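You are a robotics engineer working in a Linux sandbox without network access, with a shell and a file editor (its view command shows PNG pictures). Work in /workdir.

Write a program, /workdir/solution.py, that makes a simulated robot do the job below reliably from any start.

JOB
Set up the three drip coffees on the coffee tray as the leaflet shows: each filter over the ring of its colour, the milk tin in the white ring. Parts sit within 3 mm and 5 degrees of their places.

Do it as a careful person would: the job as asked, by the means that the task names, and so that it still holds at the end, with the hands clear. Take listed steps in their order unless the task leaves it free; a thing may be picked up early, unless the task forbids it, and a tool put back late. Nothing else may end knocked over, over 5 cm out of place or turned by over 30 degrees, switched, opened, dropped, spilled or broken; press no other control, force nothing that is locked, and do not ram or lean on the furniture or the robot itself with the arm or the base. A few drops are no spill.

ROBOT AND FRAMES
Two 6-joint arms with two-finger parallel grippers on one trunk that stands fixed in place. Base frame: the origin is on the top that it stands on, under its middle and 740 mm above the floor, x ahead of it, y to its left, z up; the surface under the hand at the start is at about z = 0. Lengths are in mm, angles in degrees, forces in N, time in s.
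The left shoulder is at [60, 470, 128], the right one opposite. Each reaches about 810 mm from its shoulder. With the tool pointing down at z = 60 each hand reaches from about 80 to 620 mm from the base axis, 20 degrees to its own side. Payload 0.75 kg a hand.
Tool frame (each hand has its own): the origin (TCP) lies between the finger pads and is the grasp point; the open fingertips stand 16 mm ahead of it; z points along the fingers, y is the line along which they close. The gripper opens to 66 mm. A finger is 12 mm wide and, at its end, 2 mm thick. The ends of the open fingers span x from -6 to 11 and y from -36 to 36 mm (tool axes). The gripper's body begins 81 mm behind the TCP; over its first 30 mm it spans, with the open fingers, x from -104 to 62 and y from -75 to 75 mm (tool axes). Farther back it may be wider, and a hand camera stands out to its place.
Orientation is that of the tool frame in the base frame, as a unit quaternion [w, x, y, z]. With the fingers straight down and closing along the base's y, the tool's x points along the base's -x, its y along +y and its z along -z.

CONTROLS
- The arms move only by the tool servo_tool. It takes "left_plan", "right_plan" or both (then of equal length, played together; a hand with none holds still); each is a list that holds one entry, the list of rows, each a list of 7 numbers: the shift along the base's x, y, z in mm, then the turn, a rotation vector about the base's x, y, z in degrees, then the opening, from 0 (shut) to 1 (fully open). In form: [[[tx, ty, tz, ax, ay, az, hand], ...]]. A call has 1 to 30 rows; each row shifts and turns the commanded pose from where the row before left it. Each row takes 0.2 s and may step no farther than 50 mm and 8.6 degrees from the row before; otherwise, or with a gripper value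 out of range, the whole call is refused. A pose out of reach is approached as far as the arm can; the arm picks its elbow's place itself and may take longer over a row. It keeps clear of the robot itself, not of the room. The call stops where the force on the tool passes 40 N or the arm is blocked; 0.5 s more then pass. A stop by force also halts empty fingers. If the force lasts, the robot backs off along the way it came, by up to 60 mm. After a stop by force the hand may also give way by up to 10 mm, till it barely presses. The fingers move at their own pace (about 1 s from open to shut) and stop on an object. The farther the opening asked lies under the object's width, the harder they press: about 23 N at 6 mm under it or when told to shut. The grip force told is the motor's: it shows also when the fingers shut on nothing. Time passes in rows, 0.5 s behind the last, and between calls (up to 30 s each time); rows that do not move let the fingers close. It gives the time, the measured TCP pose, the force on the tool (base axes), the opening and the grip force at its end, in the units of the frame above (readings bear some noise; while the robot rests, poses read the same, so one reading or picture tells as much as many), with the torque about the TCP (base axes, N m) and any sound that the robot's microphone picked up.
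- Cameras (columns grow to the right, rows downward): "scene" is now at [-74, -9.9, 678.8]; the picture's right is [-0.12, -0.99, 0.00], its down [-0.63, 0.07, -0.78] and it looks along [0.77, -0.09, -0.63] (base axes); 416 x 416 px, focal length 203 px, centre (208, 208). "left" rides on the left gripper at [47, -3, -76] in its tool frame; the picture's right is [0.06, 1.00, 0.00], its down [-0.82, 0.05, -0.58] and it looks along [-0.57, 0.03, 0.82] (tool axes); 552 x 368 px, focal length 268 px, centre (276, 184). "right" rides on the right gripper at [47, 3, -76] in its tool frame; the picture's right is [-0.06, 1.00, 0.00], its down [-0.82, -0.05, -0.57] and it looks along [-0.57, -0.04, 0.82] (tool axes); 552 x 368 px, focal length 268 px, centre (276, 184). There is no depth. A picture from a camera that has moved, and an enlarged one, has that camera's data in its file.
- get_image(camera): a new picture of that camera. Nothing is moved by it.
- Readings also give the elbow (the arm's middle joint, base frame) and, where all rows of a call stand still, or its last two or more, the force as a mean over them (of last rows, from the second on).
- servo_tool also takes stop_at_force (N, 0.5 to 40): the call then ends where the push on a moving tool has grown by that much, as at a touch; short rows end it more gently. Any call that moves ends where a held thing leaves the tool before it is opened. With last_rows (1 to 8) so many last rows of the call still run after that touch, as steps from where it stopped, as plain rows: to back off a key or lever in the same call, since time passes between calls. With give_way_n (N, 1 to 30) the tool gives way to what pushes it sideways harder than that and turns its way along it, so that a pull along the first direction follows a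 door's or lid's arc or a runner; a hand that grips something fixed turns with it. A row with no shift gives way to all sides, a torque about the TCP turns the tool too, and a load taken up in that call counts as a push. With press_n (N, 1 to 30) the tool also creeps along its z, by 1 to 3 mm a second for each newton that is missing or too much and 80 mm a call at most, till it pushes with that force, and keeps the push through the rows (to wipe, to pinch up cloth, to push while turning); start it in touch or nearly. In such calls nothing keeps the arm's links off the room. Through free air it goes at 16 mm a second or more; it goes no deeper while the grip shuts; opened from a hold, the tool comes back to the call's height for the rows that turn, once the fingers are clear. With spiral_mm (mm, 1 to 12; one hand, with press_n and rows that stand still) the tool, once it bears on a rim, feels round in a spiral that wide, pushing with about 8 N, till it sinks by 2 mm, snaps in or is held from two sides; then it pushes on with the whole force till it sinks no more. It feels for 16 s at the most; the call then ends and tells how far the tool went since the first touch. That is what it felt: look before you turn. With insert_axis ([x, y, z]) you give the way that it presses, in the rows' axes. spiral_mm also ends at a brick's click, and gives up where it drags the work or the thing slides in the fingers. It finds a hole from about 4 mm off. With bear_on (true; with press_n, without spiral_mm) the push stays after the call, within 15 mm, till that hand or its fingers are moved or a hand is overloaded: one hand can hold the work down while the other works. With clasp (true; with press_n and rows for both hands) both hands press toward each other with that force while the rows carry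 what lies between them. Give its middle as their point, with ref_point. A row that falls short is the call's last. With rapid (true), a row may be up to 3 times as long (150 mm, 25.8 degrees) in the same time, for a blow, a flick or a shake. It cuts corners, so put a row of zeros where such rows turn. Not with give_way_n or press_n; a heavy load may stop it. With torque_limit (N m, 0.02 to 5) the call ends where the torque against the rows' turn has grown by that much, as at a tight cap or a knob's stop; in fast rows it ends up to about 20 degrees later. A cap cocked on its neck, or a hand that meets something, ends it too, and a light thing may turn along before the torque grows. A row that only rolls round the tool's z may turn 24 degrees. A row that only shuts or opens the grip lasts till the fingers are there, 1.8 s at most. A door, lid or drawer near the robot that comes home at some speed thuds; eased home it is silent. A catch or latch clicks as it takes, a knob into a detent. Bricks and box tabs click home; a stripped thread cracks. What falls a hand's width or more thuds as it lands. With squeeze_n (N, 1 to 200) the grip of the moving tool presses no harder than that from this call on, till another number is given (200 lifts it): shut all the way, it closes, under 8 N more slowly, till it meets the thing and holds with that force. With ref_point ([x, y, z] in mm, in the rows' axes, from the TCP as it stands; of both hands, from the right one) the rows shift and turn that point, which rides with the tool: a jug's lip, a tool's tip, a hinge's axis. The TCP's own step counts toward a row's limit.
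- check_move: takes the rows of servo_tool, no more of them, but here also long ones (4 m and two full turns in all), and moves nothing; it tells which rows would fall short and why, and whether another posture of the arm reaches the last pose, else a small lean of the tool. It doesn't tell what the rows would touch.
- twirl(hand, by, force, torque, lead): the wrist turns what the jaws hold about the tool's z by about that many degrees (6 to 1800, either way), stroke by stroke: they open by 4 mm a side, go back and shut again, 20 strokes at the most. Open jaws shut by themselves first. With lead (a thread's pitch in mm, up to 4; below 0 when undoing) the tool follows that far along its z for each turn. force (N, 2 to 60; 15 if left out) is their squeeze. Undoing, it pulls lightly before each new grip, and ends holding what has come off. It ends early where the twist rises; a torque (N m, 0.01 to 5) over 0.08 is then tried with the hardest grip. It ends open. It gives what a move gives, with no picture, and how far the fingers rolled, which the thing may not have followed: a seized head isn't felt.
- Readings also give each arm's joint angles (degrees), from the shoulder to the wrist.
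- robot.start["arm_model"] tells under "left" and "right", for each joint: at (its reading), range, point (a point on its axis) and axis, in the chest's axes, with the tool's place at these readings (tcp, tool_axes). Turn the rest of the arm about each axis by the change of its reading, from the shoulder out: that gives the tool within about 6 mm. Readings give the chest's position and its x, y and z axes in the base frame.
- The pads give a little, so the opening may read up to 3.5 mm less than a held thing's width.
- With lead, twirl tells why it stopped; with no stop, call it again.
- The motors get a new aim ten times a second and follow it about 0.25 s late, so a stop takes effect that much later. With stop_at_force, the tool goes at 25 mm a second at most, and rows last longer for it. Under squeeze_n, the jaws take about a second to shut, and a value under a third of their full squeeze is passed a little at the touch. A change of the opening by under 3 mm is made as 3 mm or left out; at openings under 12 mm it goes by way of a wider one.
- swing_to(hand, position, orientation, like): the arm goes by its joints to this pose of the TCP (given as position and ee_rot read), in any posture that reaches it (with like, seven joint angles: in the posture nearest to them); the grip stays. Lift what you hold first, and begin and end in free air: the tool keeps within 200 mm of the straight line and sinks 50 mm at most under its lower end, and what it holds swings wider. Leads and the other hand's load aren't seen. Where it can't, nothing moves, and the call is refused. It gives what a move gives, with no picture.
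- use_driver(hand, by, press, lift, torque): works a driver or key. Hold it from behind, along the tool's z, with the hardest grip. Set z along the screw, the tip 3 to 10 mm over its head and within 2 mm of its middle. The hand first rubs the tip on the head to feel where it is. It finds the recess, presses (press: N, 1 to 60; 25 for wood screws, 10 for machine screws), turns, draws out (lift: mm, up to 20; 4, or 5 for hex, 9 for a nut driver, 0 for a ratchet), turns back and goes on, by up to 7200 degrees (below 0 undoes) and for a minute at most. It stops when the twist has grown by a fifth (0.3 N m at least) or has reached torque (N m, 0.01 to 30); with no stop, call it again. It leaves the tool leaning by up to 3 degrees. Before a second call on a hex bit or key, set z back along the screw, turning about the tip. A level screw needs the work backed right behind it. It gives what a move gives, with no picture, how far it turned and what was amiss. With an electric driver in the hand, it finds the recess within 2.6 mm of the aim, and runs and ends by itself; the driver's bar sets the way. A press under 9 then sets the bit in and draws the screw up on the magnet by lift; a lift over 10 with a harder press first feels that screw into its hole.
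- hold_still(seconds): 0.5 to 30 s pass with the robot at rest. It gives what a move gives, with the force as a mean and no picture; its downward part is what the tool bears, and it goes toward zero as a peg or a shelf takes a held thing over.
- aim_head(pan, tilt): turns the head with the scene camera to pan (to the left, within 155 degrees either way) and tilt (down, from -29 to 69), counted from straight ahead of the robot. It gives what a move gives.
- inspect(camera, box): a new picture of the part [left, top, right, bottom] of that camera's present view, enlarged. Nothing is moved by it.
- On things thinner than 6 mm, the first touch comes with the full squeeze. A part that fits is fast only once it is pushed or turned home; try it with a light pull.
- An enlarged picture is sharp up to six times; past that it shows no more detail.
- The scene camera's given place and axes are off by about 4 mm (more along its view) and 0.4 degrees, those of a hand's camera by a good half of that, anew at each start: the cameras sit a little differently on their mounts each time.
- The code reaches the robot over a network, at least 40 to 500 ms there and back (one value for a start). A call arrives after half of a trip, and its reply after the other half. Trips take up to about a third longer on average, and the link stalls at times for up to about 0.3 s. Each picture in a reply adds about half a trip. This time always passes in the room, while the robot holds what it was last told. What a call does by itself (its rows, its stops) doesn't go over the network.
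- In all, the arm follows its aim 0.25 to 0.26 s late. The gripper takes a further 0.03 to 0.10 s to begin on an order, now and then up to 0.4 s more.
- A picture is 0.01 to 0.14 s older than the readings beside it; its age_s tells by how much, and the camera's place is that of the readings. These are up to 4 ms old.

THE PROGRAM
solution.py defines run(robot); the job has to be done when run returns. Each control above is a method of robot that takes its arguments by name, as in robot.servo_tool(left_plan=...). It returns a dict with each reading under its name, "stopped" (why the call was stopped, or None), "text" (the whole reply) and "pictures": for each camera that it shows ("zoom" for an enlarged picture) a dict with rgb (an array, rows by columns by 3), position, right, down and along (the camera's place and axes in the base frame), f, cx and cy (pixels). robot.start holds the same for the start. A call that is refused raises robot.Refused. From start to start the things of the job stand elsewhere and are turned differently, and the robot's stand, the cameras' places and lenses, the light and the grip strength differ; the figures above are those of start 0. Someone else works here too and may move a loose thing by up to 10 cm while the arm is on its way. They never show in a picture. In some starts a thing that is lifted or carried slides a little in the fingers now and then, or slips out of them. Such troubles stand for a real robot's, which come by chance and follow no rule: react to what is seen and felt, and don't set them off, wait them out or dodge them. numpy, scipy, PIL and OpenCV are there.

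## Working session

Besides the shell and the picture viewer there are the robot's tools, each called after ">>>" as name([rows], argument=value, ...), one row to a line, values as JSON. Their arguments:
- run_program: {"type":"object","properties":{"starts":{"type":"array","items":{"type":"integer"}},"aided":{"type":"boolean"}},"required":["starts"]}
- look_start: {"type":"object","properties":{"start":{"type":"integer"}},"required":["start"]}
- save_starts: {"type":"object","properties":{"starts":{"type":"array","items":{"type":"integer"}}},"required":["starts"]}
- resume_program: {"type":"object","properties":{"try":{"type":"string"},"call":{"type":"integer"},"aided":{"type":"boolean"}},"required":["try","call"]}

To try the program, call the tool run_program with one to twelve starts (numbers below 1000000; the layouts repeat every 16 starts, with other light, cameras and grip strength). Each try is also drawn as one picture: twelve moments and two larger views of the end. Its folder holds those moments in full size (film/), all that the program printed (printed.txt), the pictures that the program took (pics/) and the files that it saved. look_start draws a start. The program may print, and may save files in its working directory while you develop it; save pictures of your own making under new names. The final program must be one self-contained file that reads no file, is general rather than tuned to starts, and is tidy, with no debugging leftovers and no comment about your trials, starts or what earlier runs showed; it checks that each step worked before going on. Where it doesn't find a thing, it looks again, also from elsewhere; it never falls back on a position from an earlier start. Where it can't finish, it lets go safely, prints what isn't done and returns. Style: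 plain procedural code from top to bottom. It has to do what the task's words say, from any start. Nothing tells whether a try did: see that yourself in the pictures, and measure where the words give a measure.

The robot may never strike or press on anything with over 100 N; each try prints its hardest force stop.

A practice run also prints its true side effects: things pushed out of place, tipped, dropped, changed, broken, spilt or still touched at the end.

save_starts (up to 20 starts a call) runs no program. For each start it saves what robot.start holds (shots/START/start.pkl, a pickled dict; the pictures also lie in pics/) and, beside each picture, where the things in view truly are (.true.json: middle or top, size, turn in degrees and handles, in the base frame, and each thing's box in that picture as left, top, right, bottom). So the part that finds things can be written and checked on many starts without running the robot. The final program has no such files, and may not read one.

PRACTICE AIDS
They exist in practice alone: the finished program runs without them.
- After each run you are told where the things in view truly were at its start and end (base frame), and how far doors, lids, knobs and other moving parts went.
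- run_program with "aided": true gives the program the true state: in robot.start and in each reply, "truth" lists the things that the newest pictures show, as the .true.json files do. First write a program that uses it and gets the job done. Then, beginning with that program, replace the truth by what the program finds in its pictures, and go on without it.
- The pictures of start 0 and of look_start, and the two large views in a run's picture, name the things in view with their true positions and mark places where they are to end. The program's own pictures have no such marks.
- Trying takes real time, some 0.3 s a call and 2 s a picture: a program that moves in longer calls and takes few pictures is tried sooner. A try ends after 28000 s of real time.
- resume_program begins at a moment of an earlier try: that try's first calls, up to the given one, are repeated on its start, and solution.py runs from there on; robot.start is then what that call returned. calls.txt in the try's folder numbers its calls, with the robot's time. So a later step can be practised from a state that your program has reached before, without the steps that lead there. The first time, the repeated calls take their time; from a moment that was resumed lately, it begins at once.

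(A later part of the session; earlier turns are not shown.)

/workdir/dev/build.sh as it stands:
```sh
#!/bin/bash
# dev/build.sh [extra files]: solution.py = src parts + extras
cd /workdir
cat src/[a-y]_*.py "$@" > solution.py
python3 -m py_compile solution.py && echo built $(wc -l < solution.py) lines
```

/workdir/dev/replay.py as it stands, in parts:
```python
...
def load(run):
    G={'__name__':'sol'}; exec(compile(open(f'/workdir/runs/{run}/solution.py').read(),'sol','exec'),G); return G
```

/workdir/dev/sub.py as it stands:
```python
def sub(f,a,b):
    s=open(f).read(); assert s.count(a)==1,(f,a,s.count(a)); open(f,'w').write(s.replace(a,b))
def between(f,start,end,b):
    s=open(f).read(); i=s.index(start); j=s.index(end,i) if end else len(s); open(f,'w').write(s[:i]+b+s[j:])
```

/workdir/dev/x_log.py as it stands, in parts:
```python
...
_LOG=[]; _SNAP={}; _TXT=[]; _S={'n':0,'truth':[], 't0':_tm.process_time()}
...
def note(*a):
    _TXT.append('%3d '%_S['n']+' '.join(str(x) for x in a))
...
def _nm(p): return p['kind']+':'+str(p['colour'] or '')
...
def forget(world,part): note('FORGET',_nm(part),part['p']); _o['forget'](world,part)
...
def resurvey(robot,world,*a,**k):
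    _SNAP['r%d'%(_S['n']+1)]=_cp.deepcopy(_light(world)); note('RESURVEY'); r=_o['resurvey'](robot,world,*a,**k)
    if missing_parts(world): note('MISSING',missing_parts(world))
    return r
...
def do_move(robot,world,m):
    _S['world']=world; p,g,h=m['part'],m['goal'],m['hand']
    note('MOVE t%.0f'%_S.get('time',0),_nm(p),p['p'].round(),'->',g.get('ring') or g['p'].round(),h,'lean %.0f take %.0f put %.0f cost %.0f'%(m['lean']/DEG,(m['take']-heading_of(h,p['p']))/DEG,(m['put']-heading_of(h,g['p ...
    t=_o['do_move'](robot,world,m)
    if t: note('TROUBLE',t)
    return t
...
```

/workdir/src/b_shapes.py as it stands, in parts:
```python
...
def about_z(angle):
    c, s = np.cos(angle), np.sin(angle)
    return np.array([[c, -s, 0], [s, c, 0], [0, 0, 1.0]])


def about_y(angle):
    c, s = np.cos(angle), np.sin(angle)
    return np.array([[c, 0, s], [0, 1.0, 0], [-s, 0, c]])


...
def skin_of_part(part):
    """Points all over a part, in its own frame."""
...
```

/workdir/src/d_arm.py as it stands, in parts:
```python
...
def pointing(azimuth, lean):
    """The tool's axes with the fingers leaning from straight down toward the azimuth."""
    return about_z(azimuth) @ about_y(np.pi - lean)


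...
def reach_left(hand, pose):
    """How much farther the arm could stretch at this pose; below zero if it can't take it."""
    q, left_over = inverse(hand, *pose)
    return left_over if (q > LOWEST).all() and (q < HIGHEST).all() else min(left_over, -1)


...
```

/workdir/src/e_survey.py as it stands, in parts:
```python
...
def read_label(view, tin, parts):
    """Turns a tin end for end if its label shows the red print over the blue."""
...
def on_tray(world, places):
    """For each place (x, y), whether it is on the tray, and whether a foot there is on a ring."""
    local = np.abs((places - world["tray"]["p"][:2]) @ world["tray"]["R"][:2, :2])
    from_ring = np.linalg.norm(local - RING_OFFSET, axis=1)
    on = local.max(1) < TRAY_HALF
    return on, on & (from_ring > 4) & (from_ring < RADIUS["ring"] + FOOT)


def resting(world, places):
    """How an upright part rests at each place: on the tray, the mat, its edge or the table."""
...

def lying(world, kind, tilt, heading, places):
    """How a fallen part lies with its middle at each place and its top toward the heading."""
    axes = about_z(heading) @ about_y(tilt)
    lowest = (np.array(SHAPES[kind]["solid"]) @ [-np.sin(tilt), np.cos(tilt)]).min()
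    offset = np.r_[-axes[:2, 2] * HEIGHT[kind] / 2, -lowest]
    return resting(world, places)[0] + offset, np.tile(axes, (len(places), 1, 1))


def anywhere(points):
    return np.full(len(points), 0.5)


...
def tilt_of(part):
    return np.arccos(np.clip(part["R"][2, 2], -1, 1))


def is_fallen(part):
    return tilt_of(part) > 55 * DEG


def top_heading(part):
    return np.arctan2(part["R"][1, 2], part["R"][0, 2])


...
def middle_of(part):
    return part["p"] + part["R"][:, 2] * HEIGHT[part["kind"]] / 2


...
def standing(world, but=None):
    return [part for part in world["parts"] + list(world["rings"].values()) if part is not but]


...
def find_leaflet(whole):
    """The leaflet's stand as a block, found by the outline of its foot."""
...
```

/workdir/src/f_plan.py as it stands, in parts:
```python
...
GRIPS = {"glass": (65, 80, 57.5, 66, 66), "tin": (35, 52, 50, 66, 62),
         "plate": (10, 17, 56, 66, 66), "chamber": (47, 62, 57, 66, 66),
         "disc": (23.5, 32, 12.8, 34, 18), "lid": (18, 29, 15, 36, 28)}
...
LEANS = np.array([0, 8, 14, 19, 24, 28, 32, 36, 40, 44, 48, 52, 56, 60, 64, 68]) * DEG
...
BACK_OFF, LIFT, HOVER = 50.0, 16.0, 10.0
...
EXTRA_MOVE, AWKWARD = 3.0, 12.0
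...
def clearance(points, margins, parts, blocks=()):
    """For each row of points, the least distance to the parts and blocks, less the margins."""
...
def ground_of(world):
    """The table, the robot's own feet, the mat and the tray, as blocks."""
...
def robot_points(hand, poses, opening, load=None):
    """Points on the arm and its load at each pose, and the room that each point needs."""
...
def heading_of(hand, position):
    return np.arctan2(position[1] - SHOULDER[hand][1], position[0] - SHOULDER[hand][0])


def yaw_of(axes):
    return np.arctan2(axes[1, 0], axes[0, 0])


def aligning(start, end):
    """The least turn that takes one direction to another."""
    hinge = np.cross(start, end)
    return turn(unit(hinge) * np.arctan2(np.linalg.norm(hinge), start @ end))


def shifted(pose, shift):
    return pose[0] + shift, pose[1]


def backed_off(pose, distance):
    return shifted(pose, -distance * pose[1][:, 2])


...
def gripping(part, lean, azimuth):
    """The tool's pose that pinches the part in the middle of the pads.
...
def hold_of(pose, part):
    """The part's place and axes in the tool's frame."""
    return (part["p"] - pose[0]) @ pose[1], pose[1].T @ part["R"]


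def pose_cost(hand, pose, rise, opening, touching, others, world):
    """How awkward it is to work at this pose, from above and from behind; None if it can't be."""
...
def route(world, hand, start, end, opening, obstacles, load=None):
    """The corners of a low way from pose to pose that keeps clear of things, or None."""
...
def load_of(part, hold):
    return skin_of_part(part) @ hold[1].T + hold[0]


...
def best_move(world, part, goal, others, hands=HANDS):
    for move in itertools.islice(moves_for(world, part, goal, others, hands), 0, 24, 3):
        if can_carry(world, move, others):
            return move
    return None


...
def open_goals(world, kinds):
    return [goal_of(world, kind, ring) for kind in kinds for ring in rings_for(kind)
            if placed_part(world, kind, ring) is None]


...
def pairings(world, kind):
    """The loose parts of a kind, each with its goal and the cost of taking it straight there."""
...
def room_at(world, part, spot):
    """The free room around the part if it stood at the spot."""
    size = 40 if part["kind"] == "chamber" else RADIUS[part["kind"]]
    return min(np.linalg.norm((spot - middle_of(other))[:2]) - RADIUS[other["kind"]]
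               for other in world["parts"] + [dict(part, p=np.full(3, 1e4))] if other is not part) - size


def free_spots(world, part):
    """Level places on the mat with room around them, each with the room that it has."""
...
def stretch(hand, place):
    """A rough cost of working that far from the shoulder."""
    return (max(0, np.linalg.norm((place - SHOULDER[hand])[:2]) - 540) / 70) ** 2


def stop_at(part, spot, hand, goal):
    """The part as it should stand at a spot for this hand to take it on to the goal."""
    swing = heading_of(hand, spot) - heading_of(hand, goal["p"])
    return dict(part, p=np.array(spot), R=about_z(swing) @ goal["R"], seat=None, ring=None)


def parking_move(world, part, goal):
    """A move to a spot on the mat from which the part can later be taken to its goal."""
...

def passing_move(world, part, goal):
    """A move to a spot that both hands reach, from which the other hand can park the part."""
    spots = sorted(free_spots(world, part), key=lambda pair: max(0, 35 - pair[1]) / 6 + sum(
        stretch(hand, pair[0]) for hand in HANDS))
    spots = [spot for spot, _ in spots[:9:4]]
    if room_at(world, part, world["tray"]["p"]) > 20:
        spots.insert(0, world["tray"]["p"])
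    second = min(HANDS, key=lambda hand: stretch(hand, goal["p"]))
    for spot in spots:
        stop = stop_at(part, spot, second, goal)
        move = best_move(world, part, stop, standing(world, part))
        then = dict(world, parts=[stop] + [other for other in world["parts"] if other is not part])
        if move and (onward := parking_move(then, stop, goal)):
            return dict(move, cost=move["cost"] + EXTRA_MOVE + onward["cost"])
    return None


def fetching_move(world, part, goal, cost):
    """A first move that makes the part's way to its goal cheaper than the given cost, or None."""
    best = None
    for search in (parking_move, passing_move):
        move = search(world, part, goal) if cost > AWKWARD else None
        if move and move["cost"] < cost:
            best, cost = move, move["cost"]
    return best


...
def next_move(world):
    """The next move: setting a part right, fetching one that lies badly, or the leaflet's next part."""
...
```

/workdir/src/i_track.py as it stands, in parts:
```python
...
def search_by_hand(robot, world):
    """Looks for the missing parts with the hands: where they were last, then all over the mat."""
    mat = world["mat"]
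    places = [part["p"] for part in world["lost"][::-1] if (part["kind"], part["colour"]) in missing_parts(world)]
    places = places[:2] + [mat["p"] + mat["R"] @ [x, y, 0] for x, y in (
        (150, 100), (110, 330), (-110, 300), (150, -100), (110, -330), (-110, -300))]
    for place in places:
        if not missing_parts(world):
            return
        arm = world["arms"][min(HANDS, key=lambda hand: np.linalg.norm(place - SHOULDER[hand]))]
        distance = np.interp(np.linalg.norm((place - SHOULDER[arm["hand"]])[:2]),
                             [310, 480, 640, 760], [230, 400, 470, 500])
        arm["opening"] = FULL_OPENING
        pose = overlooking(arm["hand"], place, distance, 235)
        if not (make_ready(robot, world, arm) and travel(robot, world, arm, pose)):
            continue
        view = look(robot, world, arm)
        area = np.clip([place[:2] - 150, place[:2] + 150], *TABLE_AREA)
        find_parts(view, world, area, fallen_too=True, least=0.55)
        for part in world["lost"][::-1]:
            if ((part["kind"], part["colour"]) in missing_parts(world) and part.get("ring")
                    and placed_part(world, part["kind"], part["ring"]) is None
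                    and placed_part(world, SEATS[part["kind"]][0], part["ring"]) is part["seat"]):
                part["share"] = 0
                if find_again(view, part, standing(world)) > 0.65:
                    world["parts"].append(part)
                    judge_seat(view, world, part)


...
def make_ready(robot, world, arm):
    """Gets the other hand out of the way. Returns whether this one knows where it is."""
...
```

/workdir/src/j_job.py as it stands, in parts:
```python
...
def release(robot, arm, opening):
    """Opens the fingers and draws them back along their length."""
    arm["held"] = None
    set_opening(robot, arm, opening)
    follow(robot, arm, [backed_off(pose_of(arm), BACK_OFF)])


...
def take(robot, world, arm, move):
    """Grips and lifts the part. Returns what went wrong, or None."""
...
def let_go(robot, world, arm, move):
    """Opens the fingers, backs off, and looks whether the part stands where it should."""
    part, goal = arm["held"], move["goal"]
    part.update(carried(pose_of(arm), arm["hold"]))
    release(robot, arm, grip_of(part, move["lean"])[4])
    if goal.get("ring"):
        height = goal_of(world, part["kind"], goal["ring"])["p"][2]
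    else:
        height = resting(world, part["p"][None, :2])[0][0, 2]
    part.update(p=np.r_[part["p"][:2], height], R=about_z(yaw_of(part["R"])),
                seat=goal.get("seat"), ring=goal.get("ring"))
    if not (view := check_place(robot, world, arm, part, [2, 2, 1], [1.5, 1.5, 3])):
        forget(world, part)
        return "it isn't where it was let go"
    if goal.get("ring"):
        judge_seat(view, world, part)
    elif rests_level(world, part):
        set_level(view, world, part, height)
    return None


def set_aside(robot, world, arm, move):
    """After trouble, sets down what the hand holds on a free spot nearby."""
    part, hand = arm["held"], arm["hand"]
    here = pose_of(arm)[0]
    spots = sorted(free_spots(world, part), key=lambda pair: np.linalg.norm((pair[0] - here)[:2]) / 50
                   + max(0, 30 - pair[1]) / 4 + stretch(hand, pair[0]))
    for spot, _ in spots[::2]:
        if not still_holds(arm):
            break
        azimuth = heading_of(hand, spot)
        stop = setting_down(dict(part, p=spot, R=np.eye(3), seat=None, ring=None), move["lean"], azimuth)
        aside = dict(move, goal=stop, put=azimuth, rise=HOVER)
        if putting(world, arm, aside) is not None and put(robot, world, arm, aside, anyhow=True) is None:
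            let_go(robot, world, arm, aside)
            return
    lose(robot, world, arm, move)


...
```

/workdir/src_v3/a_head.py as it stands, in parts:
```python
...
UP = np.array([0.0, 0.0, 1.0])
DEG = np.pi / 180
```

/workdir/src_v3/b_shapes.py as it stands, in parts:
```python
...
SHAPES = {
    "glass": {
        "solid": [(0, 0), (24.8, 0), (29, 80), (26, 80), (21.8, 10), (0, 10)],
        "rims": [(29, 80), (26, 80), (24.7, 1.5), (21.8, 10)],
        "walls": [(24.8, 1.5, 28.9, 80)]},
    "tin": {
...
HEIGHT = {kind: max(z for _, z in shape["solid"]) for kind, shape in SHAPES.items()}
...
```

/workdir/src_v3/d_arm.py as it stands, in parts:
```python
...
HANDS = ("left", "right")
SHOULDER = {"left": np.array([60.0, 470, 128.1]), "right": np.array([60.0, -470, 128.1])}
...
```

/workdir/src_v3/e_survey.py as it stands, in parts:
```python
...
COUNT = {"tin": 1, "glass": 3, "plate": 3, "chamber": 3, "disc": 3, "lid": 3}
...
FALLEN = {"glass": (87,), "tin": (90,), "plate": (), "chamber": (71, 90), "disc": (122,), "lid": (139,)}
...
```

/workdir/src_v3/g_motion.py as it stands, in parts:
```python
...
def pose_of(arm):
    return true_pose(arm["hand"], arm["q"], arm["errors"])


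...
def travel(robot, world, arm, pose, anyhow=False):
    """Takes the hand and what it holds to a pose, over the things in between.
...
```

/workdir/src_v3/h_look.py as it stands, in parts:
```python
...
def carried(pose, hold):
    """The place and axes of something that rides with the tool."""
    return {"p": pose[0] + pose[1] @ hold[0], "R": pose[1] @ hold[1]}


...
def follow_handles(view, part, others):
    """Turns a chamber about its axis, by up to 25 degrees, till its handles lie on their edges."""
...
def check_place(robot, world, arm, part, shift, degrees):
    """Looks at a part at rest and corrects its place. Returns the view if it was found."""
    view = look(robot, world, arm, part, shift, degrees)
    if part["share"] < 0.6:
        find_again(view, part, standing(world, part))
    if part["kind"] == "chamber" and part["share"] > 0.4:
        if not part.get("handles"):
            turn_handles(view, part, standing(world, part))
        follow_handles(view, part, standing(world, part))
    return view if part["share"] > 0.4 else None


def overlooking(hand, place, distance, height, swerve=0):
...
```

```bash
cd /workdir; cat > dev/t59.py <<'E'
# feasibility of standing up fallen parts, in the state in which their turn has come
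exec(open('dev/lib.py').read())
import time,copy
def apply(m):
    p,g=m['part'],m['goal']
    if is_fallen(g): p.update(costs={},p=g['p'].copy(),R=g['R'].copy(),ring=None,seat=None); return
    p.update(costs={},p=g['p'].copy(),R=about_z(yaw_of(aligning(g['R'][:,2],UP)@g['R'])),ring=g.get('ring'),seat=g.get('seat'))
    if p['kind']=='disc' and g.get('ring'): p['p'][2]=126
    if not g.get('ring'): p['p'][2]=22 if on_tray(W0,p['p'][None,:2])[0][0] else 8
def states(s):
    global W0
    f=f'/workdir/dev/cache/states{s}.pkl'
    if os.path.exists(f): return pickle.load(open(f,'rb'))
    W=pickle.load(open(f'/tmp/world{s}.pkl','rb')); W['leaflet']=find_leaflet(W['head']); W['ground']=ground_of(W); W0=W
    for k in ('head','whole'): W.pop(k)
    out=[]
    while open_goals(W,COUNT):
        m=next_move(W); out.append(copy.deepcopy((W,[k for k,p in enumerate(W['parts']) if p is m['part']][0]))); apply(m)
    pickle.dump(out,open(f,'wb')); return out
import os
def fallen_case(s,kind,rng):
    S=[(W,k) for W,k in states(s) if W['parts'][k]['kind']==kind]
    W,k=copy.deepcopy(S[rng.integers(len(S))]); p=W['parts'][k]; W['ground']=ground_of(W)
    for _ in range(200):
        far=rng.choice([25,50,130]) if kind in('tin','glass') else 25
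        place=p['p'][:2]+rng.normal(0,far,2); tilt=rng.choice(FALLEN[kind])*DEG
        pos,R=lying(W,kind,tilt,rng.uniform(0,2*np.pi),place[None]); q=dict(p,p=pos[0],R=R[0],costs={})
        if kind=='chamber': q['R']=q['R']@about_z(rng.choice([-1,1])*rng.uniform(35,90)*DEG if tilt>80*DEG else 0)
        pts=skin_of_part(q)@q['R'].T+q['p']
        if place[0]>685 or abs(place[1])>610 or on_tray(W,place[None])[0][0]: continue
        if clearance(pts[None],np.zeros(len(pts)),standing(W,p),[W['leaflet']]+W['ground'][1:4]+W['ground'][5:])[0]>0.5: break
    p.update(q)
    return W,p
if __name__=='__main__':
  for s in eval(sys.argv[1]):
    for kind in sys.argv[2].split(','):
      for seed in range(int(sys.argv[3])):
        rng=np.random.default_rng([s,seed,len(kind)]); W,p=fallen_case(s,kind,rng); W0=W; t0=time.time()
        h=min(HANDS,key=lambda h:np.linalg.norm(p['p']-SHOULDER[h]))
        txt='%d/%d %s %s r%.0f head %.0f: '%(s,seed,kind,middle_of(p)[:2].round(),np.linalg.norm((middle_of(p)-SHOULDER[h])[:2]),((top_heading(p)-heading_of(h,p['p']))/DEG+180)%360-180)
        for k in range(4):
            m=next_move(W)
            if m is None: txt+='NONE'; break
            txt+='%s%s>%s %s%.0f c%.0f | '%('' if m['part'] is p else 'other ',m['part']['kind'],m['goal'].get('ring') or m['goal']['p'][:2].round(),m['hand'][0],m['lean']/DEG,m['cost']); apply(m)
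            if not is_fallen(p): txt+='OK'; break
        print(txt,'t%.0f'%(time.time()-t0),flush=True)
E
export OMP_NUM_THREADS=1; (time timeout 560 python3 dev/t59.py "range(0,8)" tin,glass 1 > /tmp/a1.txt 2>&1 &  time timeout 560 python3 dev/t59.py "range(8,16)" tin,glass 1 > /tmp/a2.txt 2>&1; wait); cat /tmp/a1.txt /tmp/a2.txt | cut -c1-220
```

```text
0/0 tin [304. 268.] r316 head 30: tin>[375. 268.] l88 c24 | OK t1
0/0 glass [ 320. -566.] r277 head 23: glass>[ 377. -272.] r72 c7 | OK t0
1/0 tin [415. 154.] r475 head -3: tin>[410. 164.] l80 c28 | OK t1
1/0 glass [ 296. -450.] r237 head -83: glass>[ 374. -484.] r72 c8 | OK t1
2/0 tin [648. 266.] r623 head -31: other glass>teal r24 c2 | other glass>gold l14 c1 | other glass>red r8 c0 | other disc>[514. 298.] l8 c0 |  t4
2/0 glass [ 370. -342.] r335 head -153: glass>[ 387. -314.] r72 c7 | OK t0
3/0 tin [324. 335.] r297 head -28: tin>[371. 329.] l88 c18 | OK t1
3/0 glass [ 353. -273.] r353 head 14: glass>[ 374. -265.] r72 c10 | OK t0
4/0 tin [415. 362.] r371 head 7: tin>[388. 287.] l72 c20 | OK t1
4/0 glass [ 299. -381.] r255 head -46: glass>[ 370. -361.] r72 c6 | OK t0
5/0 tin [383. 230.] r403 head 89: tin>[374. 226.] l72 c15 | OK t1
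5/0 glass [ 287. -487.] r227 head 86: glass>[ 376. -386.] r72 c8 | OK t1
6/0 tin [434. 398.] r380 head 40: tin>[404. 335.] l72 c15 | OK t1
6/0 glass [569. 235.] r561 head 148: glass>[548. 246.] l72 c7 | OK t0
7/0 tin [331. 380.] r286 head 33: tin>[380. 335.] l72 c16 | OK t1
7/0 glass [407. 302.] r385 head -103: glass>[434. 335.] l72 c7 | OK t0
8/0 tin [309. 333.] r284 head 175: tin>[362. 312.] l72 c16 | OK t1
8/0 glass [556. 413.] r499 head -52: glass>[542. 331.] l72 c7 | OK t0
9/0 tin [356. 324.] r330 head 173: tin>[376. 301.] l72 c15 | OK t1
9/0 glass [355. -30.] r530 head 54: other chamber>[ 381. -239.] r0 c0 | other lid>[ 400. -347.] r0 c0 | NONE t6
10/0 tin [558. 344.] r513 head -42: tin>[552. 285.] l72 c18 | OK t1
10/0 glass [ 678. -334.] r632 head -153: other plate>[ 589. -237.] r19 c3 | glass>[ 410. -364.] r72 c7 | OK t3
11/0 tin [538. 306.] r505 head 108: tin>[512. 293.] l72 c14 | OK t1
11/0 glass [431. 225.] r445 head -13: glass>[403. 259.] l72 c8 | OK t0
12/0 tin [589. 352.] r542 head 135: tin>[557. 337.] l72 c12 | OK t1
12/0 glass [ 377. -453.] r317 head 170: glass>[ 416. -384.] r72 c9 | OK t1
13/0 tin [318. 244.] r343 head 92: tin>[378. 232.] l72 c21 | OK t1
13/0 glass [ 414. -335.] r379 head 78: glass>[ 413. -380.] r72 c7 | OK t0
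14/0 tin [323. 284.] r322 head -126: other glass>teal r24 c2 | other glass>gold l14 c1 | tin>[386. 290.] l72 c17 | OK t4
14/0 glass [ 385. -268.] r383 head -55: glass>[ 631. -110.] r72 c18 | OK t3
15/0 tin [281. 465.] r221 head 78: tin>[362. 334.] l72 c14 | OK t1
15/0 glass [403. 253.] r406 head -20: glass>[380. 280.] l72 c7 | OK t0
real	2m48.320s
user	2m46.459s
sys	0m0.433s

real	3m17.723s
user	6m2.086s
sys	0m0.887s
```

```bash
cd /workdir; export OMP_NUM_THREADS=1; (time timeout 570 python3 dev/t59.py "range(0,8)" chamber,disc,lid 1 > /tmp/a1.txt 2>&1 &  time timeout 570 python3 dev/t59.py "range(8,16)" chamber,disc,lid 1 > /tmp/a2.txt 2>&1; wait); cat /tmp/a1.txt /tmp/a2.txt | cut -c1-220
```

```text
0/0 chamber [400. 126.] r483 head 120: chamber>[448. 160.] l72 c18 | OK t1
0/0 disc [656. 209.] r651 head 1: other lid>[484. -12.] l24 c16 | other lid>[ 520. -163.] r24 c10 | other tin>white l28 c3 | other glass>teal r24 c2 |  t7
0/0 lid [ 634. -358.] r585 head -23: other lid>red l40 c7 | NONE t5
1/0 chamber [389.  48.] r535 head 34: chamber>[ 626. -286.] r72 c14 | OK t1
1/0 disc [ 586. -272.] r562 head 84: other disc>gold l36 c15 | other disc>red r8 c0 | other lid>[ 626. -376.] r8 c0 | other lid>[ 626. -430.] r8 c0 |  t8
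1/0 lid [ 423. -443.] r364 head -149: lid>[ 428. -430.] r104 c15 | OK t1
2/0 chamber [ 362. -180.] r419 head 175: other chamber>red l40 c11 | other disc>[ 495. -260.] r28 c3 | other disc>[ 459. -350.] r0 c0 | NONE t45
2/0 disc [585. 283.] r558 head 112: disc>[568. 280.] l88 c15 | OK t1
2/0 lid [478. 249.] r473 head -21: other lid>[ 549. -170.] r68 c52 | other tin>white l40 c7 | other glass>teal r24 c2 | other glass>gold l14 c1 |  t11
3/0 chamber [616. 151.] r641 head -9: other disc>[479. 330.] l19 c1 | NONE t4
3/0 disc [622. 284.] r592 head -98: disc>[569. 294.] l88 c16 | OK t1
3/0 lid [499. -18.] r630 head -38: other lid>[551. 240.] l48 c35 | other tin>white l36 c10 | other glass>teal r24 c2 | other glass>gold l14 c1 |  t8
4/0 chamber [ 540. -469.] r480 head -32: chamber>[ 460. -433.] r88 c24 | OK t1
4/0 disc [661. 200.] r659 head -64: other disc>red r8 c0 | other lid>[532. 107.] l40 c7 | NONE t29
4/0 lid [484. -80.] r576 head 10: other tin>white l36 c5 | other glass>teal r19 c1 | other glass>gold l24 c2 | other glass>red r0 c0 |  t13
5/0 chamber [ 498. -406.] r443 head -125: chamber>[ 537. -368.] r72 c10 | OK t1
5/0 disc [ 522. -209.] r531 head -28: disc>[ 483. -206.] r104 c26 | OK t1
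5/0 lid [ 628. -437.] r569 head 152: lid>[ 592. -386.] r104 c19 | OK t1
6/0 chamber [ 388. -217.] r414 head -152: chamber>[ 386. -187.] r72 c13 | OK t1
6/0 disc [628. 371.] r577 head 122: disc>[584. 336.] l88 c15 | OK t1
6/0 lid [676.  74.] r732 head 177: NONE t4
7/0 chamber [373. 172.] r432 head 102: chamber>[614. 263.] l88 c28 | OK t2
7/0 disc [ 520. -215.] r526 head 163: disc>[ 506. -205.] r88 c22 | OK t1
7/0 lid [ 569. -178.] r587 head -19: other lid>gold r36 c5 | other lid>red l44 c8 | NONE t6
8/0 chamber [ 509. -437.] r450 head 62: chamber>[ 420. -390.] r72 c13 | OK t1
8/0 disc [ 586. -273.] r562 head 134: disc>[ 527. -281.] r88 c13 | OK t1
8/0 lid [498. -11.] r635 head 115: lid>[ 563. -353.] r104 c32 | OK t1
9/0 chamber [365. 219.] r395 head -74: chamber>[395. 211.] l72 c16 | OK t1
9/0 disc [ 619. -284.] r589 head 6: other disc>gold l19 c4 | other disc>red r14 c2 | other lid>[ 509. -382.] r8 c0 | other lid>[ 437. -383.] r0 c0 |  t7
9/0 lid [524. 274.] r503 head 169: other tin>white l28 c3 | other glass>teal r28 c2 | other glass>gold l14 c1 | lid>[538. 302.] l104 c34 | OK t10
10/0 chamber [ 447. -238.] r451 head 101: chamber>[ 464. -256.] r88 c9 | OK t0
10/0 disc [ 604. -367.] r554 head -24: other lid>[ 482. -417.] r0 c0 | other lid>[ 428. -436.] r0 c0 | other lid>[ 392. -346.] r0 c0 | NONE t11
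10/0 lid [ 497. -113.] r565 head -31: other tin>white l36 c5 | other glass>gold l24 c2 | other glass>red r0 c0 | other glass>[ 553. -237.] r8 c6 |  t52
11/0 chamber [ 563. -428.] r505 head -24: chamber>[ 505. -391.] r72 c13 | OK t0
11/0 disc [533. 356.] r487 head 28: disc>[512. 329.] l96 c30 | OK t1
11/0 lid [640. 144.] r665 head 116: lid>[529. 203.] l104 c27 | OK t1
12/0 chamber [428. 140.] r494 head 143: chamber>[486. 156.] l72 c13 | OK t1
12/0 disc [ 530. -222.] r532 head 42: other lid>[ 631. -167.] r28 c3 | other lid>[ 416. -384.] r28 c3 | NONE t9
12/0 lid [543. -19.] r661 head 26: lid>[486. 246.] l104 c32 | OK t1
13/0 chamber [ 351. -256.] r361 head 126: other chamber>red r8 c0 | other lid>[ 503. -327.] r0 c0 | other disc>[ 575. -237.] r28 c3 | other lid>[ 521. -399.] r0 c0 |  t9
13/0 disc [ 498. -215.] r507 head 100: other disc>gold l28 c8 | other disc>red r8 c0 | other lid>[ 395. -272.] r0 c0 | other lid>[ 377. -344.] r0 c0 |  t10
13/0 lid [ 441. -254.] r438 head 18: other lid>gold r24 c2 | other lid>red l56 c20 | NONE t6
14/0 chamber [483. 314.] r451 head 4: chamber>[458. 325.] l72 c17 | OK t1
14/0 disc [ 556. -323.] r517 head 41: disc>[ 537. -361.] r104 c15 | OK t1
14/0 lid [496. -10.] r633 head 137: lid>[ 592. -289.] r104 c21 | OK t1
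15/0 chamber [ 471. -336.] r432 head 14: chamber>[ 451. -350.] r72 c13 | OK t1
15/0 disc [ 565. -290.] r537 head 47: disc>[ 541. -296.] r104 c15 | OK t1
15/0 lid [650.  90.] r702 head 103: NONE t4
real	2m11.417s
user	2m9.786s
sys	0m0.710s

real	2m34.919s
user	2m32.754s
sys	0m0.988s
```

```bash
cd /workdir; for r in 014_start* 015_start3 017_start* 020_start*; do :; done; cd runs; for r in 01[4-7]_* 020_*; do [ -f $r/notes.txt ] && awk -v r=$r '/ MOVE /{m=$0} /STOPPED|slipped|SOUND/{print r, substr(m,1,100), "||", substr($0,1,130)}' $r/notes.txt; done | head -50; grep -h DROP 018_*/notes.txt 019_*/notes.txt | awk '{print}' | cut -c1-130 | sort -k3,3 | head -120
```

```text
014_start12  57 MOVE t109 glass: [ 366. -405.    8.] -> teal right lean 24 take 0 put 0 cost 2 ||  73 STOPPED servo_tool stopped in row 12 (right hand): the held thing left the tool; the commanded pose is now the measured one
014_start12  57 MOVE t109 glass: [ 366. -405.    8.] -> teal right lean 24 take 0 put 0 cost 2 ||  73 SOUND thud
014_start13 401 MOVE t812 disc: [ 612. -350.    8.] -> red right lean 8 take 0 put 0 cost 0 || 412 STOPPED servo_tool stopped in row 9 (right hand): the held thing left the tool; the commanded pose is now the measured one
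014_start6 333 MOVE t686 disc: [ 581. -272.    8.] -> red right lean 14 take 0 put 0 cost 1 || 348 STOPPED servo_tool stopped in row 11 (right hand): the held thing left the tool; the commanded pose is now the measured one
017_start8 341 MOVE t596 chamber:red [385. 137.   8.] -> red left lean 36 take 24 put -10 cost 5 || 355 STOPPED servo_tool stopped in row 10 (left hand): the held thing left the tool; the commanded pose is now the measured one
017_start8 341 MOVE t596 chamber:red [385. 137.   8.] -> red left lean 36 take 24 put -10 cost 5 || 358 TROUBLE it slipped out
020_start104 359 MOVE t732 disc: [660. 295.   8.] -> gold left lean 24 take 0 put 0 cost 4 || 374 STOPPED servo_tool stopped in row 13 (left hand): the held thing left the tool; the commanded pose is now the measured one
020_start104 359 MOVE t732 disc: [660. 295.   8.] -> gold left lean 24 take 0 put 0 cost 4 || 374 SOUND thud
020_start104 359 MOVE t732 disc: [660. 295.   8.] -> gold left lean 24 take 0 put 0 cost 4 || 377 TROUBLE it slipped out
020_start107  37 MOVE t77 plate:gold [484. -28.  22.] -> [486. 235.   8.] left lean 28 take -24 put 0 cost 12 ||  57 STOPPED servo_tool stopped in row 1 (left hand): the held thing left the tool; the commanded pose is now the measured one
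020_start107  37 MOVE t77 plate:gold [484. -28.  22.] -> [486. 235.   8.] left lean 28 take -24 put 0 cost 12 ||  60 TROUBLE it slipped out
020_start107 169 MOVE t363 tin: [372. 339.   8.] -> white left lean 32 take 0 put 0 cost 3 || 186 STOPPED servo_tool stopped in row 10 (left hand): the held thing left the tool; the commanded pose is now the measured one
020_start107 169 MOVE t363 tin: [372. 339.   8.] -> white left lean 32 take 0 put 0 cost 3 || 189 TROUBLE it slipped out
020_start108 156 MOVE t308 plate:gold [503. 144.   8.] -> gold left lean 14 take 0 put 0 cost 1 || 171 STOPPED servo_tool stopped in row 10 (left hand): the held thing left the tool; the commanded pose is now the measured one
020_start108 156 MOVE t308 plate:gold [503. 144.   8.] -> gold left lean 14 take 0 put 0 cost 1 || 174 TROUBLE it slipped out
020_start111  39 MOVE t82 tin: [331. 325.   7.] -> white left lean 28 take 12 put 0 cost 3 ||  51 STOPPED servo_tool stopped in row 9 (left hand): the held thing left the tool; the commanded pose is now the measured one
020_start111  39 MOVE t82 tin: [331. 325.   7.] -> white left lean 28 take 12 put 0 cost 3 ||  54 TROUBLE it slipped out
 49 DROP chamber:gold [ 403. -177.   22.] h 90 lean 28 ([397.0, -183.0, 39.0], 0, -179.0)
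 67 DROP chamber:gold [ 394. -183.   25.] h 104 lean 24 tip 36 ([362.0, -209.0, 39.0], 0, -174.0)
122 DROP chamber:gold [ 398. -179.    8.] h 80 lean 24 ([397.0, -180.0, 39.0], 0, -178.0)
122 DROP chamber:gold [ 398. -180.   24.] h 101 lean 24 tip -21 ([489.0, -160.0, 39.0], 80, -93.0)
 73 DROP chamber:red [395.  91.  24.] h 112 lean 28 ([397.0, 87.0, 39.0], 0, -179.0)
 73 DROP chamber:red [403. 208.  24.] h 116 lean 24 tip 35 ([311.0, 248.0, 29.0], 90, 48.0)
 90 DROP chamber:red [627. 144.  25.] h 131 lean 32 tip -17 ([1507.0, 15.0, -708.0], 71, 90.0)
105 DROP chamber:red [397. 141.  23.] h 153 lean 28 ([398.0, 140.0, 39.0], 0, -180.0)
105 DROP chamber:red [397. 141.  23.] h 68 lean 28 tip -18 ([453.0, 106.0, 40.0], 70, 167.0)
106 DROP chamber:teal [ 532. -430.   23.] h 107 lean 14 tip -34 ([650.0, -488.0, 29.0], 90, -111.0)
153 DROP chamber:teal [ 492. -412.   23.] h 69 lean 28 tip -12 ([381.0, -510.0, 32.0], 71, 157.0)
208 DROP chamber:teal [ 506. -406.   23.] h 71 lean 28 tip 19 ([600.0, -440.0, 32.0], 71, -41.0)
 33 DROP disc: [ 615. -273.   25.] h 155 lean 19 tip -22 ([632.0, -286.0, 24.0], 0, 88.0)
 34 DROP disc: [ 616. -273.   26.] h 47 lean 19 ([608.0, -280.0, 24.0], 0, 88.0)
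 35 DROP disc: [ 593. -278.   26.] h 151 lean 14 tip -11 ([598.0, -278.0, 24.0], 0, 140.0)
 41 DROP disc: [413. 206.  24.] h 80 lean 0 ([415.0, 203.0, 24.0], 0, -6.0)
 51 DROP disc: [ 551. -191.   25.] h 101 lean 14 tip -29 ([579.0, -192.0, 24.0], 0, -24.0)
 52 DROP disc: [ 550. -189.   26.] h 148 lean 14 ([520.0, -170.0, 22.0], 122, 135.0)
 57 DROP disc: [ 626. -390.   24.] h 155 lean 14 ([639.0, -374.0, 22.0], 122, -131.0)
 58 DROP disc: [609. 243.  27.] h 67 lean 19 tip -39 ([629.0, 199.0, 24.0], 0, 92.0)
 71 DROP disc: [609. 243.  28.] h 83 lean 19 ([606.0, 234.0, 24.0], 0, 93.0)
 73 DROP disc: [ 502. -178.   25.] h 102 lean 0 ([500.0, -180.0, 24.0], 0, 88.0)
 73 DROP disc: [ 502. -181.   25.] h 119 lean 0 tip -35 ([547.0, -195.0, 24.0], 0, 88.0)
106 DROP disc: [683. -80.  23.] h 111 lean 60 tip 0 ([632.0, -286.0, 24.0], 0, 88.0)
125 DROP disc: [644. 302.  25.] h 119 lean 24 tip -14 ([658.0, 291.0, 24.0], 0, -50.0)
157 DROP disc: [633. 269.  26.] h 97 lean 19 tip -40 ([547.0, -195.0, 24.0], 0, 88.0)
193 DROP disc: [ 624. -312.   25.] h 91 lean 19 tip -12 ([629.0, -313.0, 24.0], 0, 176.0)
235 DROP glass: [ 377. -450.   14.] h 88 lean 8 tip -36 ([387.0, -336.0, 48.0], 0, 0.0)
241 DROP glass: [ 456. -449.   15.] h 94 lean 0 tip 33 ([369.0, -280.0, 48.0], 0, -101.0)
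251 DROP glass: [556. 371.  25.] h 108 lean 0 tip -24 ([604.0, 273.0, 35.0], 87, 25.0)
255 DROP glass: [565. 360.  27.] h 82 lean 0 tip -24 ([611.0, 273.0, 35.0], 87, 27.0)
256 DROP glass: [ 366. -282.   22.] h 96 lean 14 tip 41 ([354.0, -334.0, 48.0], 0, -100.0)
267 DROP glass: [ 391. -335.   20.] h 69 lean 28 tip -17 ([315.0, -205.0, 27.0], 87, 0.0)
272 DROP glass: [ 371. -280.   23.] h 111 lean 0 tip 40 ([370.0, -386.0, 48.0], 0, 62.0)
273 DROP glass: [399. 212.  27.] h 95 lean 0 tip 11 ([385.0, 295.0, 35.0], 87, 9.0)
288 DROP glass: [ 368. -386.   22.] h 119 lean 24 tip 20 ([217.0, -388.0, 27.0], 87, 88.0)
 34 DROP lid:gold [ 650. -415.   25.] h 71 lean 19 ([648.0, -417.0, 23.0], 0, 72.0)
 35 DROP lid:gold [ 649. -417.   21.] h 121 lean 19 tip -21 ([637.0, -391.0, -725.0], 0, 98.0)
 38 DROP lid:gold [ 638. -427.   23.] h 79 lean 14 ([638.0, -447.0, 15.0], 2, 106.0)
185 DROP lid:gold [ 615. -369.   23.] h 93 lean 8 tip -11 ([610.0, -371.0, 23.0], 0, 88.0)
 90 DROP lid:red [655. 162.  25.] h 109 lean 32 ([658.0, 158.0, 23.0], 0, 115.0)
 90 DROP lid:red [656. 162.  25.] h 135 lean 32 tip -28 ([3956.0, -2430.0, -725.0], 139, -117.0)
210 DROP lid:red [647.  20.  27.] h 152 lean 52 tip 0 ([636.0, 28.0, 23.0], 0, -74.0)
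219 DROP lid:red [674.  71.  24.] h 146 lean 60 tip -11 ([658.0, 69.0, 23.0], 0, 70.0)
 55 DROP lid:teal [325. 270.  20.] h 75 lean 0 ([286.0, 269.0, 15.0], 0, 11.0)
 56 DROP lid:teal [325. 267.  19.] h 156 lean 0 tip -39 ([302.0, 173.0, 15.0], 139, 65.0)
169 DROP lid:teal [529. 256.  27.] h 115 lean 0 tip -30 ([533.0, 212.0, 23.0], 0, 149.0)
225 DROP lid:teal [498. 238.  25.] h 111 lean 0 tip -37 ([539.0, 250.0, 23.0], 0, 92.0)
174 DROP plate:gold [497. 137.  27.] h 86 lean 8 tip -26 ([499.0, 129.0, 17.0], 0, 88.0)
202 DROP plate:gold [505. 145.  27.] h 132 lean 8 tip -30 ([502.0, 124.0, 17.0], 0, 89.0)
239 DROP plate:gold [502. 140.  27.] h 76 lean 24 tip -38 ([488.0, 111.0, 20.0], 9, 83.0)
123 DROP plate:red [ 487. -289.   25.] h 81 lean 0 tip 38 ([470.0, -315.0, 17.0], 0, 13.0)
138 DROP plate:red [ 501. -277.   24.] h 149 lean 0 tip -34 ([515.0, -284.0, 17.0], 0, 91.0)
157 DROP plate:red [ 460. -311.   24.] h 87 lean 0 tip -10 ([464.0, -313.0, 17.0], 0, 85.0)
138 DROP plate:teal [ 613. -173.   25.] h 150 lean 24 tip -16 ([606.0, -174.0, 17.0], 0, 87.0)
178 DROP plate:teal [ 649. -183.   23.] h 85 lean 28 tip 0 ([648.0, -184.0, 17.0], 0, 104.0)
192 DROP plate:teal [ 642. -113.   25.] h 143 lean 36 tip 0 ([639.0, -116.0, 17.0], 0, 93.0)
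 88 DROP tin: [362. 308.  22.] h 81 lean 0 tip -22 None
141 DROP tin: [331. 343.  22.] h 122 lean 0 tip 35 None
224 DROP tin: [411. 248.  23.] h 141 lean 0 tip -23 None
```

```bash
cd /workdir; python3 - <<'E'
exec(open('dev/sub.py').read())
between('src/f_plan.py','def passing_move(','def fetching_move(','''def shared_stops(world, part, goal):
    """The part as it would stand at spots that both hands reach."""
    spots = sorted(free_spots(world, part), key=lambda pair: max(0, 35 - pair[1]) / 6 + sum(
        stretch(hand, pair[0]) for hand in HANDS))
    spots = [spot for spot, _ in spots[:9:4]]
    if room_at(world, part, world["tray"]["p"]) > 20:
        spots.insert(0, world["tray"]["p"])
    return [stop_at(part, spot, nearer_hand(goal["p"]), goal) for spot in spots]


def laid_at(part, spot, heading):
    """A fallen part as it would lie at a spot, with its top toward the heading."""
    axes = about_z(heading - top_heading(part)) @ part["R"]
    return dict(part, p=spot + lying_offset(part["kind"], axes), R=axes)


def lying_stops(world, part, _):
    """A fallen part as it would lie at roomy spots in easy reach, turned in several ways."""
    hand = nearer_hand(part["p"])
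    spots = sorted(free_spots(world, part), key=lambda pair: max(0, 45 - pair[1]) / 6 + abs(
        np.linalg.norm((pair[0] - SHOULDER[hand])[:2]) - 450) / 50)
    return [laid_at(part, spot, heading_of(hand, spot) + swing * DEG)
            for spot, _ in spots[:9:4] for swing in (110, -110, 0)]


def passing_move(world, part, goal):
    """A move to a stop from which the part can be parked."""
    for stop in (lying_stops if is_fallen(part) else shared_stops)(world, part, goal):
        move = best_move(world, part, stop, standing(world, part))
        then = dict(world, parts=[stop] + [other for other in world["parts"] if other is not part])
        if move and (onward := parking_move(then, stop, goal)):
            return dict(move, cost=move["cost"] + EXTRA_MOVE + onward["cost"])
    return None


''')
sub('src/f_plan.py','''def yaw_of(axes):''','''def nearer_hand(place):
    return min(HANDS, key=lambda hand: np.linalg.norm(place - SHOULDER[hand]))


def yaw_of(axes):''')
sub('src/f_plan.py','''    return dict(part, p=np.array(spot), R=about_z(swing) @ goal["R"], seat=None, ring=None)''',
'''    return dict(part, p=np.array(spot), R=about_z(swing) @ goal["R"], seat=None, ring=None,
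                handles=not is_fallen(part))''')
between('src/e_survey.py','def lying(world','def anywhere(','''def lying_offset(kind, axes):
    """The place of a fallen part with these axes, from the point on the ground under its middle."""
    lowest = (np.array(SHAPES[kind]["solid"]) @ [-np.linalg.norm(axes[:2, 2]), axes[2, 2]]).min()
    return np.r_[-axes[:2, 2] * HEIGHT[kind] / 2, -lowest]


def lying(world, kind, tilt, heading, places):
    """How a fallen part lies with its middle at each place and its top toward the heading."""
    axes = about_z(heading) @ about_y(tilt)
    return resting(world, places)[0] + lying_offset(kind, axes), np.tile(axes, (len(places), 1, 1))


''')
sub('src/i_track.py','''world["arms"][min(HANDS, key=lambda hand: np.linalg.norm(place - SHOULDER[hand]))]''','''world["arms"][nearer_hand(place)]''')
sub('src/j_job.py','''    part.update(p=np.r_[part["p"][:2], height], R=about_z(yaw_of(part["R"])),
                seat=goal.get("seat"), ring=goal.get("ring"))
''','''    if not is_fallen(goal):
        part.update(p=np.r_[part["p"][:2], height], R=aligning(part["R"][:, 2], UP) @ part["R"],
                    seat=goal.get("seat"), ring=goal.get("ring"))
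''')
sub('src/j_job.py','''        aside = dict(move, goal=stop,''','''        if is_fallen(move["goal"]):
            stop = laid_at(move["goal"], spot, azimuth)
        aside = dict(move, goal=stop,''')
sub('src/h_look.py','''        follow_handles(view, part, standing(world, part))
    return view if''','''        follow_handles(view, part, standing(world, part))
    if part["kind"] == "tin" and part["share"] > 0.4 and is_fallen(part):
        read_label(view, part, standing(world, part))
    return view if''')
E
export OMP_NUM_THREADS=1; (time timeout 570 python3 dev/t59.py "range(0,8)" chamber,disc,lid,tin 1 > /tmp/a1.txt 2>&1 &  time timeout 570 python3 dev/t59.py "range(8,16)" chamber,disc,lid,tin 1 > /tmp/a2.txt 2>&1; wait); cat /tmp/a1.txt /tmp/a2.txt | grep -v "head [-0-9]*: [a-z]*>[^|]*| OK" | cut -c1-220
```

```text
0/0 disc [656. 209.] r651 head 1: other lid>[484. -12.] l24 c16 | other lid>[ 520. -163.] r24 c10 | other tin>white l28 c3 | other glass>teal r24 c2 |  t10
0/0 lid [ 634. -358.] r585 head -23: lid>[ 491. -333.] r152 c23 | lid>[ 485. -325.] r104 c20 | OK t4
1/0 disc [ 586. -272.] r562 head 84: disc>[ 491. -332.] r152 c21 | disc>[ 482. -340.] r88 c16 | OK t6
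2/0 chamber [ 362. -180.] r419 head 175: chamber>[ 480. -319.] r120 c19 | chamber>[ 459. -314.] r72 c13 | OK t16
2/0 lid [478. 249.] r473 head -21: lid>[459. 270.] l136 c36 | lid>[478. 316.] l104 c33 | OK t4
2/0 tin [648. 266.] r623 head -31: tin>[456. 236.] l120 c20 | tin>[496. 262.] l72 c15 | OK t2
3/0 chamber [616. 151.] r641 head -9: chamber>[397. 156.] l120 c19 | chamber>[426. 168.] l72 c14 | OK t3
3/0 lid [499. -18.] r630 head -38: other lid>[551. 240.] l48 c35 | other tin>white l36 c10 | other glass>teal r24 c2 | other glass>gold l14 c1 |  t13
4/0 disc [661. 200.] r659 head -64: disc>[458. 255.] l168 c31 | disc>[460. 251.] l88 c19 | OK t5
4/0 lid [484. -80.] r576 head 10: other tin>white l36 c5 | other glass>teal r19 c1 | other glass>gold l24 c2 | other glass>red r0 c0 |  t14
6/0 lid [676.  74.] r732 head 177: NONE t4
7/0 lid [ 569. -178.] r587 head -19: lid>[ 494. -338.] r168 c33 | lid>[ 488. -331.] r104 c19 | OK t3
9/0 disc [ 619. -284.] r589 head 6: disc>[ 481. -302.] r136 c25 | disc>[ 490. -310.] r88 c22 | OK t3
9/0 lid [524. 274.] r503 head 169: lid>[466. 328.] l136 c51 | lid>[611. 159.] l104 c38 | OK t14
10/0 disc [ 604. -367.] r554 head -24: disc>[ 473. -283.] r152 c18 | disc>[ 482. -291.] r96 c13 | OK t4
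10/0 lid [ 497. -113.] r565 head -31: other tin>white l36 c5 | other glass>gold l24 c2 | other glass>red r0 c0 | other glass>[ 553. -237.] r8 c6 |  t60
12/0 disc [ 530. -222.] r532 head 42: disc>[ 496. -340.] r136 c18 | disc>[ 488. -348.] r88 c13 | OK t3
13/0 chamber [ 351. -256.] r361 head 126: chamber>[ 465. -406.] r104 c15 | chamber>[ 449. -398.] r72 c12 | OK t3
13/0 disc [ 498. -215.] r507 head 100: disc>[ 510. -392.] r168 c30 | disc>[ 503. -399.] r96 c18 | OK t4
13/0 lid [ 441. -254.] r438 head 18: lid>[ 508. -389.] r152 c20 | lid>[ 503. -381.] r104 c17 | OK t4
14/0 tin [323. 284.] r322 head -126: other glass>teal r24 c2 | other glass>gold l14 c1 | tin>[386. 290.] l72 c17 | OK t5
15/0 lid [650.  90.] r702 head 103: NONE t6
real	1m42.811s
user	1m41.050s
sys	0m0.935s

real	2m0.571s
user	3m39.746s
sys	0m1.853s
```

```bash
cd /workdir; cat > dev/x_tip.py <<'E'


# ======== experiment: lay parts down, then let the program find them and stand them up
KINDS=['tin','glass','chamber','disc','lid']
def _truth_near(kind,colour,place):
    for name,kw,r in _LOG[::-1][:60]:
        ts=[t for t in r.get('truth',[]) if kind in t['name'].split() and (colour or '') in t['name'] and np.linalg.norm(np.array(t['centre'])[:2]-place[:2])<60]
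        if ts: t=min(ts,key=lambda t:np.linalg.norm(np.array(t['centre'])-place)); return t['centre'],t.get('tilt'),t.get('yaw')
def _lay(robot,world,part,rng):
    small=part['kind'] in('disc','lid'); others=standing(world,part); hand=nearer_hand(part['p']); arm=world['arms'][hand]
    for _ in range(300):
        lean=rng.choice(LEANS[-4:] if small else LEANS[:12]); az=heading_of(hand,part['p'])+rng.uniform(-60,60)*DEG
        pose=gripping(part,lean,az); c=pose_cost(hand,pose,LIFT,GRIPS[part['kind']][3],[part],others,world)
        if c is None or c>8: continue
        hold=hold_of(pose,part); load=load_of(part,hold); spots=[s for s,room in free_spots(world,part) if room>35 and nearer_hand(s)==hand]
        if not spots: return False
        for _ in range(300):
            spot=spots[rng.integers(len(spots))]
            axes=pointing(heading_of(hand,spot)+rng.uniform(-40,40)*DEG,rng.uniform(-20,65)*DEG)@about_z(rng.uniform(-165,165)*DEG)
            tilt=np.arccos((axes@hold[1])[2,2])/DEG
            if not (110<tilt<150 if small else 65<tilt<100): continue
            p=spot+UP*(4-(load@axes.T)[:,2].min()); p[:2]-=(load@axes.T).mean(0)[:2]
            for up in range(0,40 if small else 15,5):
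                end=(p+up*UP,axes)
                if min(reach_left(hand,e) for e in(end,backed_off(end,50)))>10 and clearance(*robot_points(hand,[end,backed_off(end,50)],66),others,world['ground']+[world['leaflet']]).min()>4: break
            else: continue
            if route(world,hand,shifted(pose,LIFT*UP),end,66,others,load): break
        else: continue
        break
    else: return False
    move=dict(part=part,hand=hand,lean=lean,take=az)
    if not make_ready(robot,world,arm): return False
    t=take(robot,world,arm,move)
    if t:
        note('LAYFAIL',t)
        if arm['held']: release(robot,arm,66)
        return True
    travel(robot,world,arm,end,True); part.update(carried(pose_of(arm),arm['hold'])); release(robot,arm,66); forget(world,part); world['lost'].pop()
    note('LAID',_nm(part),middle_of(part).round(),part['R'][:,2].round(2)); return True
def set_up(robot, world):
    rng=np.random.default_rng(int(abs(world['tray']['p'][0]*1000))); _S['world']=world
    for kind in KINDS:
        parts=[p for p in world['parts'] if p['kind']==kind and not is_fallen(p)]
        if not any(_lay(robot,world,parts[k],rng) for k in rng.permutation(len(parts))): note('NOLAY',kind); continue
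        resurvey(robot,world)
        for part in [p for p in world['parts'] if is_fallen(p)]: note('TRUTH',_nm(part),_truth_near(part['kind'],part['colour'],middle_of(part)))
        for _ in range(4):
            pairs=[(p,g) for p,g,_ in pairings(world,kind) if is_fallen(p)]
            if not pairs: break
            p,g=pairs[0]; move=parking_move(world,p,g) or passing_move(world,p,g)
            if not move: note('NOPLAN'); break
            t=do_move(robot,world,move)
            note('RESULT',_nm(p),middle_of(p).round(),'tilt %.0f'%(tilt_of(p)/DEG),_truth_near(p['kind'],p['colour'],middle_of(p)))
            if t or any(q.get('doubted') for q in standing(world)): resurvey(robot,world)
def report(world): pass
E
dev/build.sh dev/x_log.py dev/x_tip.py
```

```text
built 2387 lines
```

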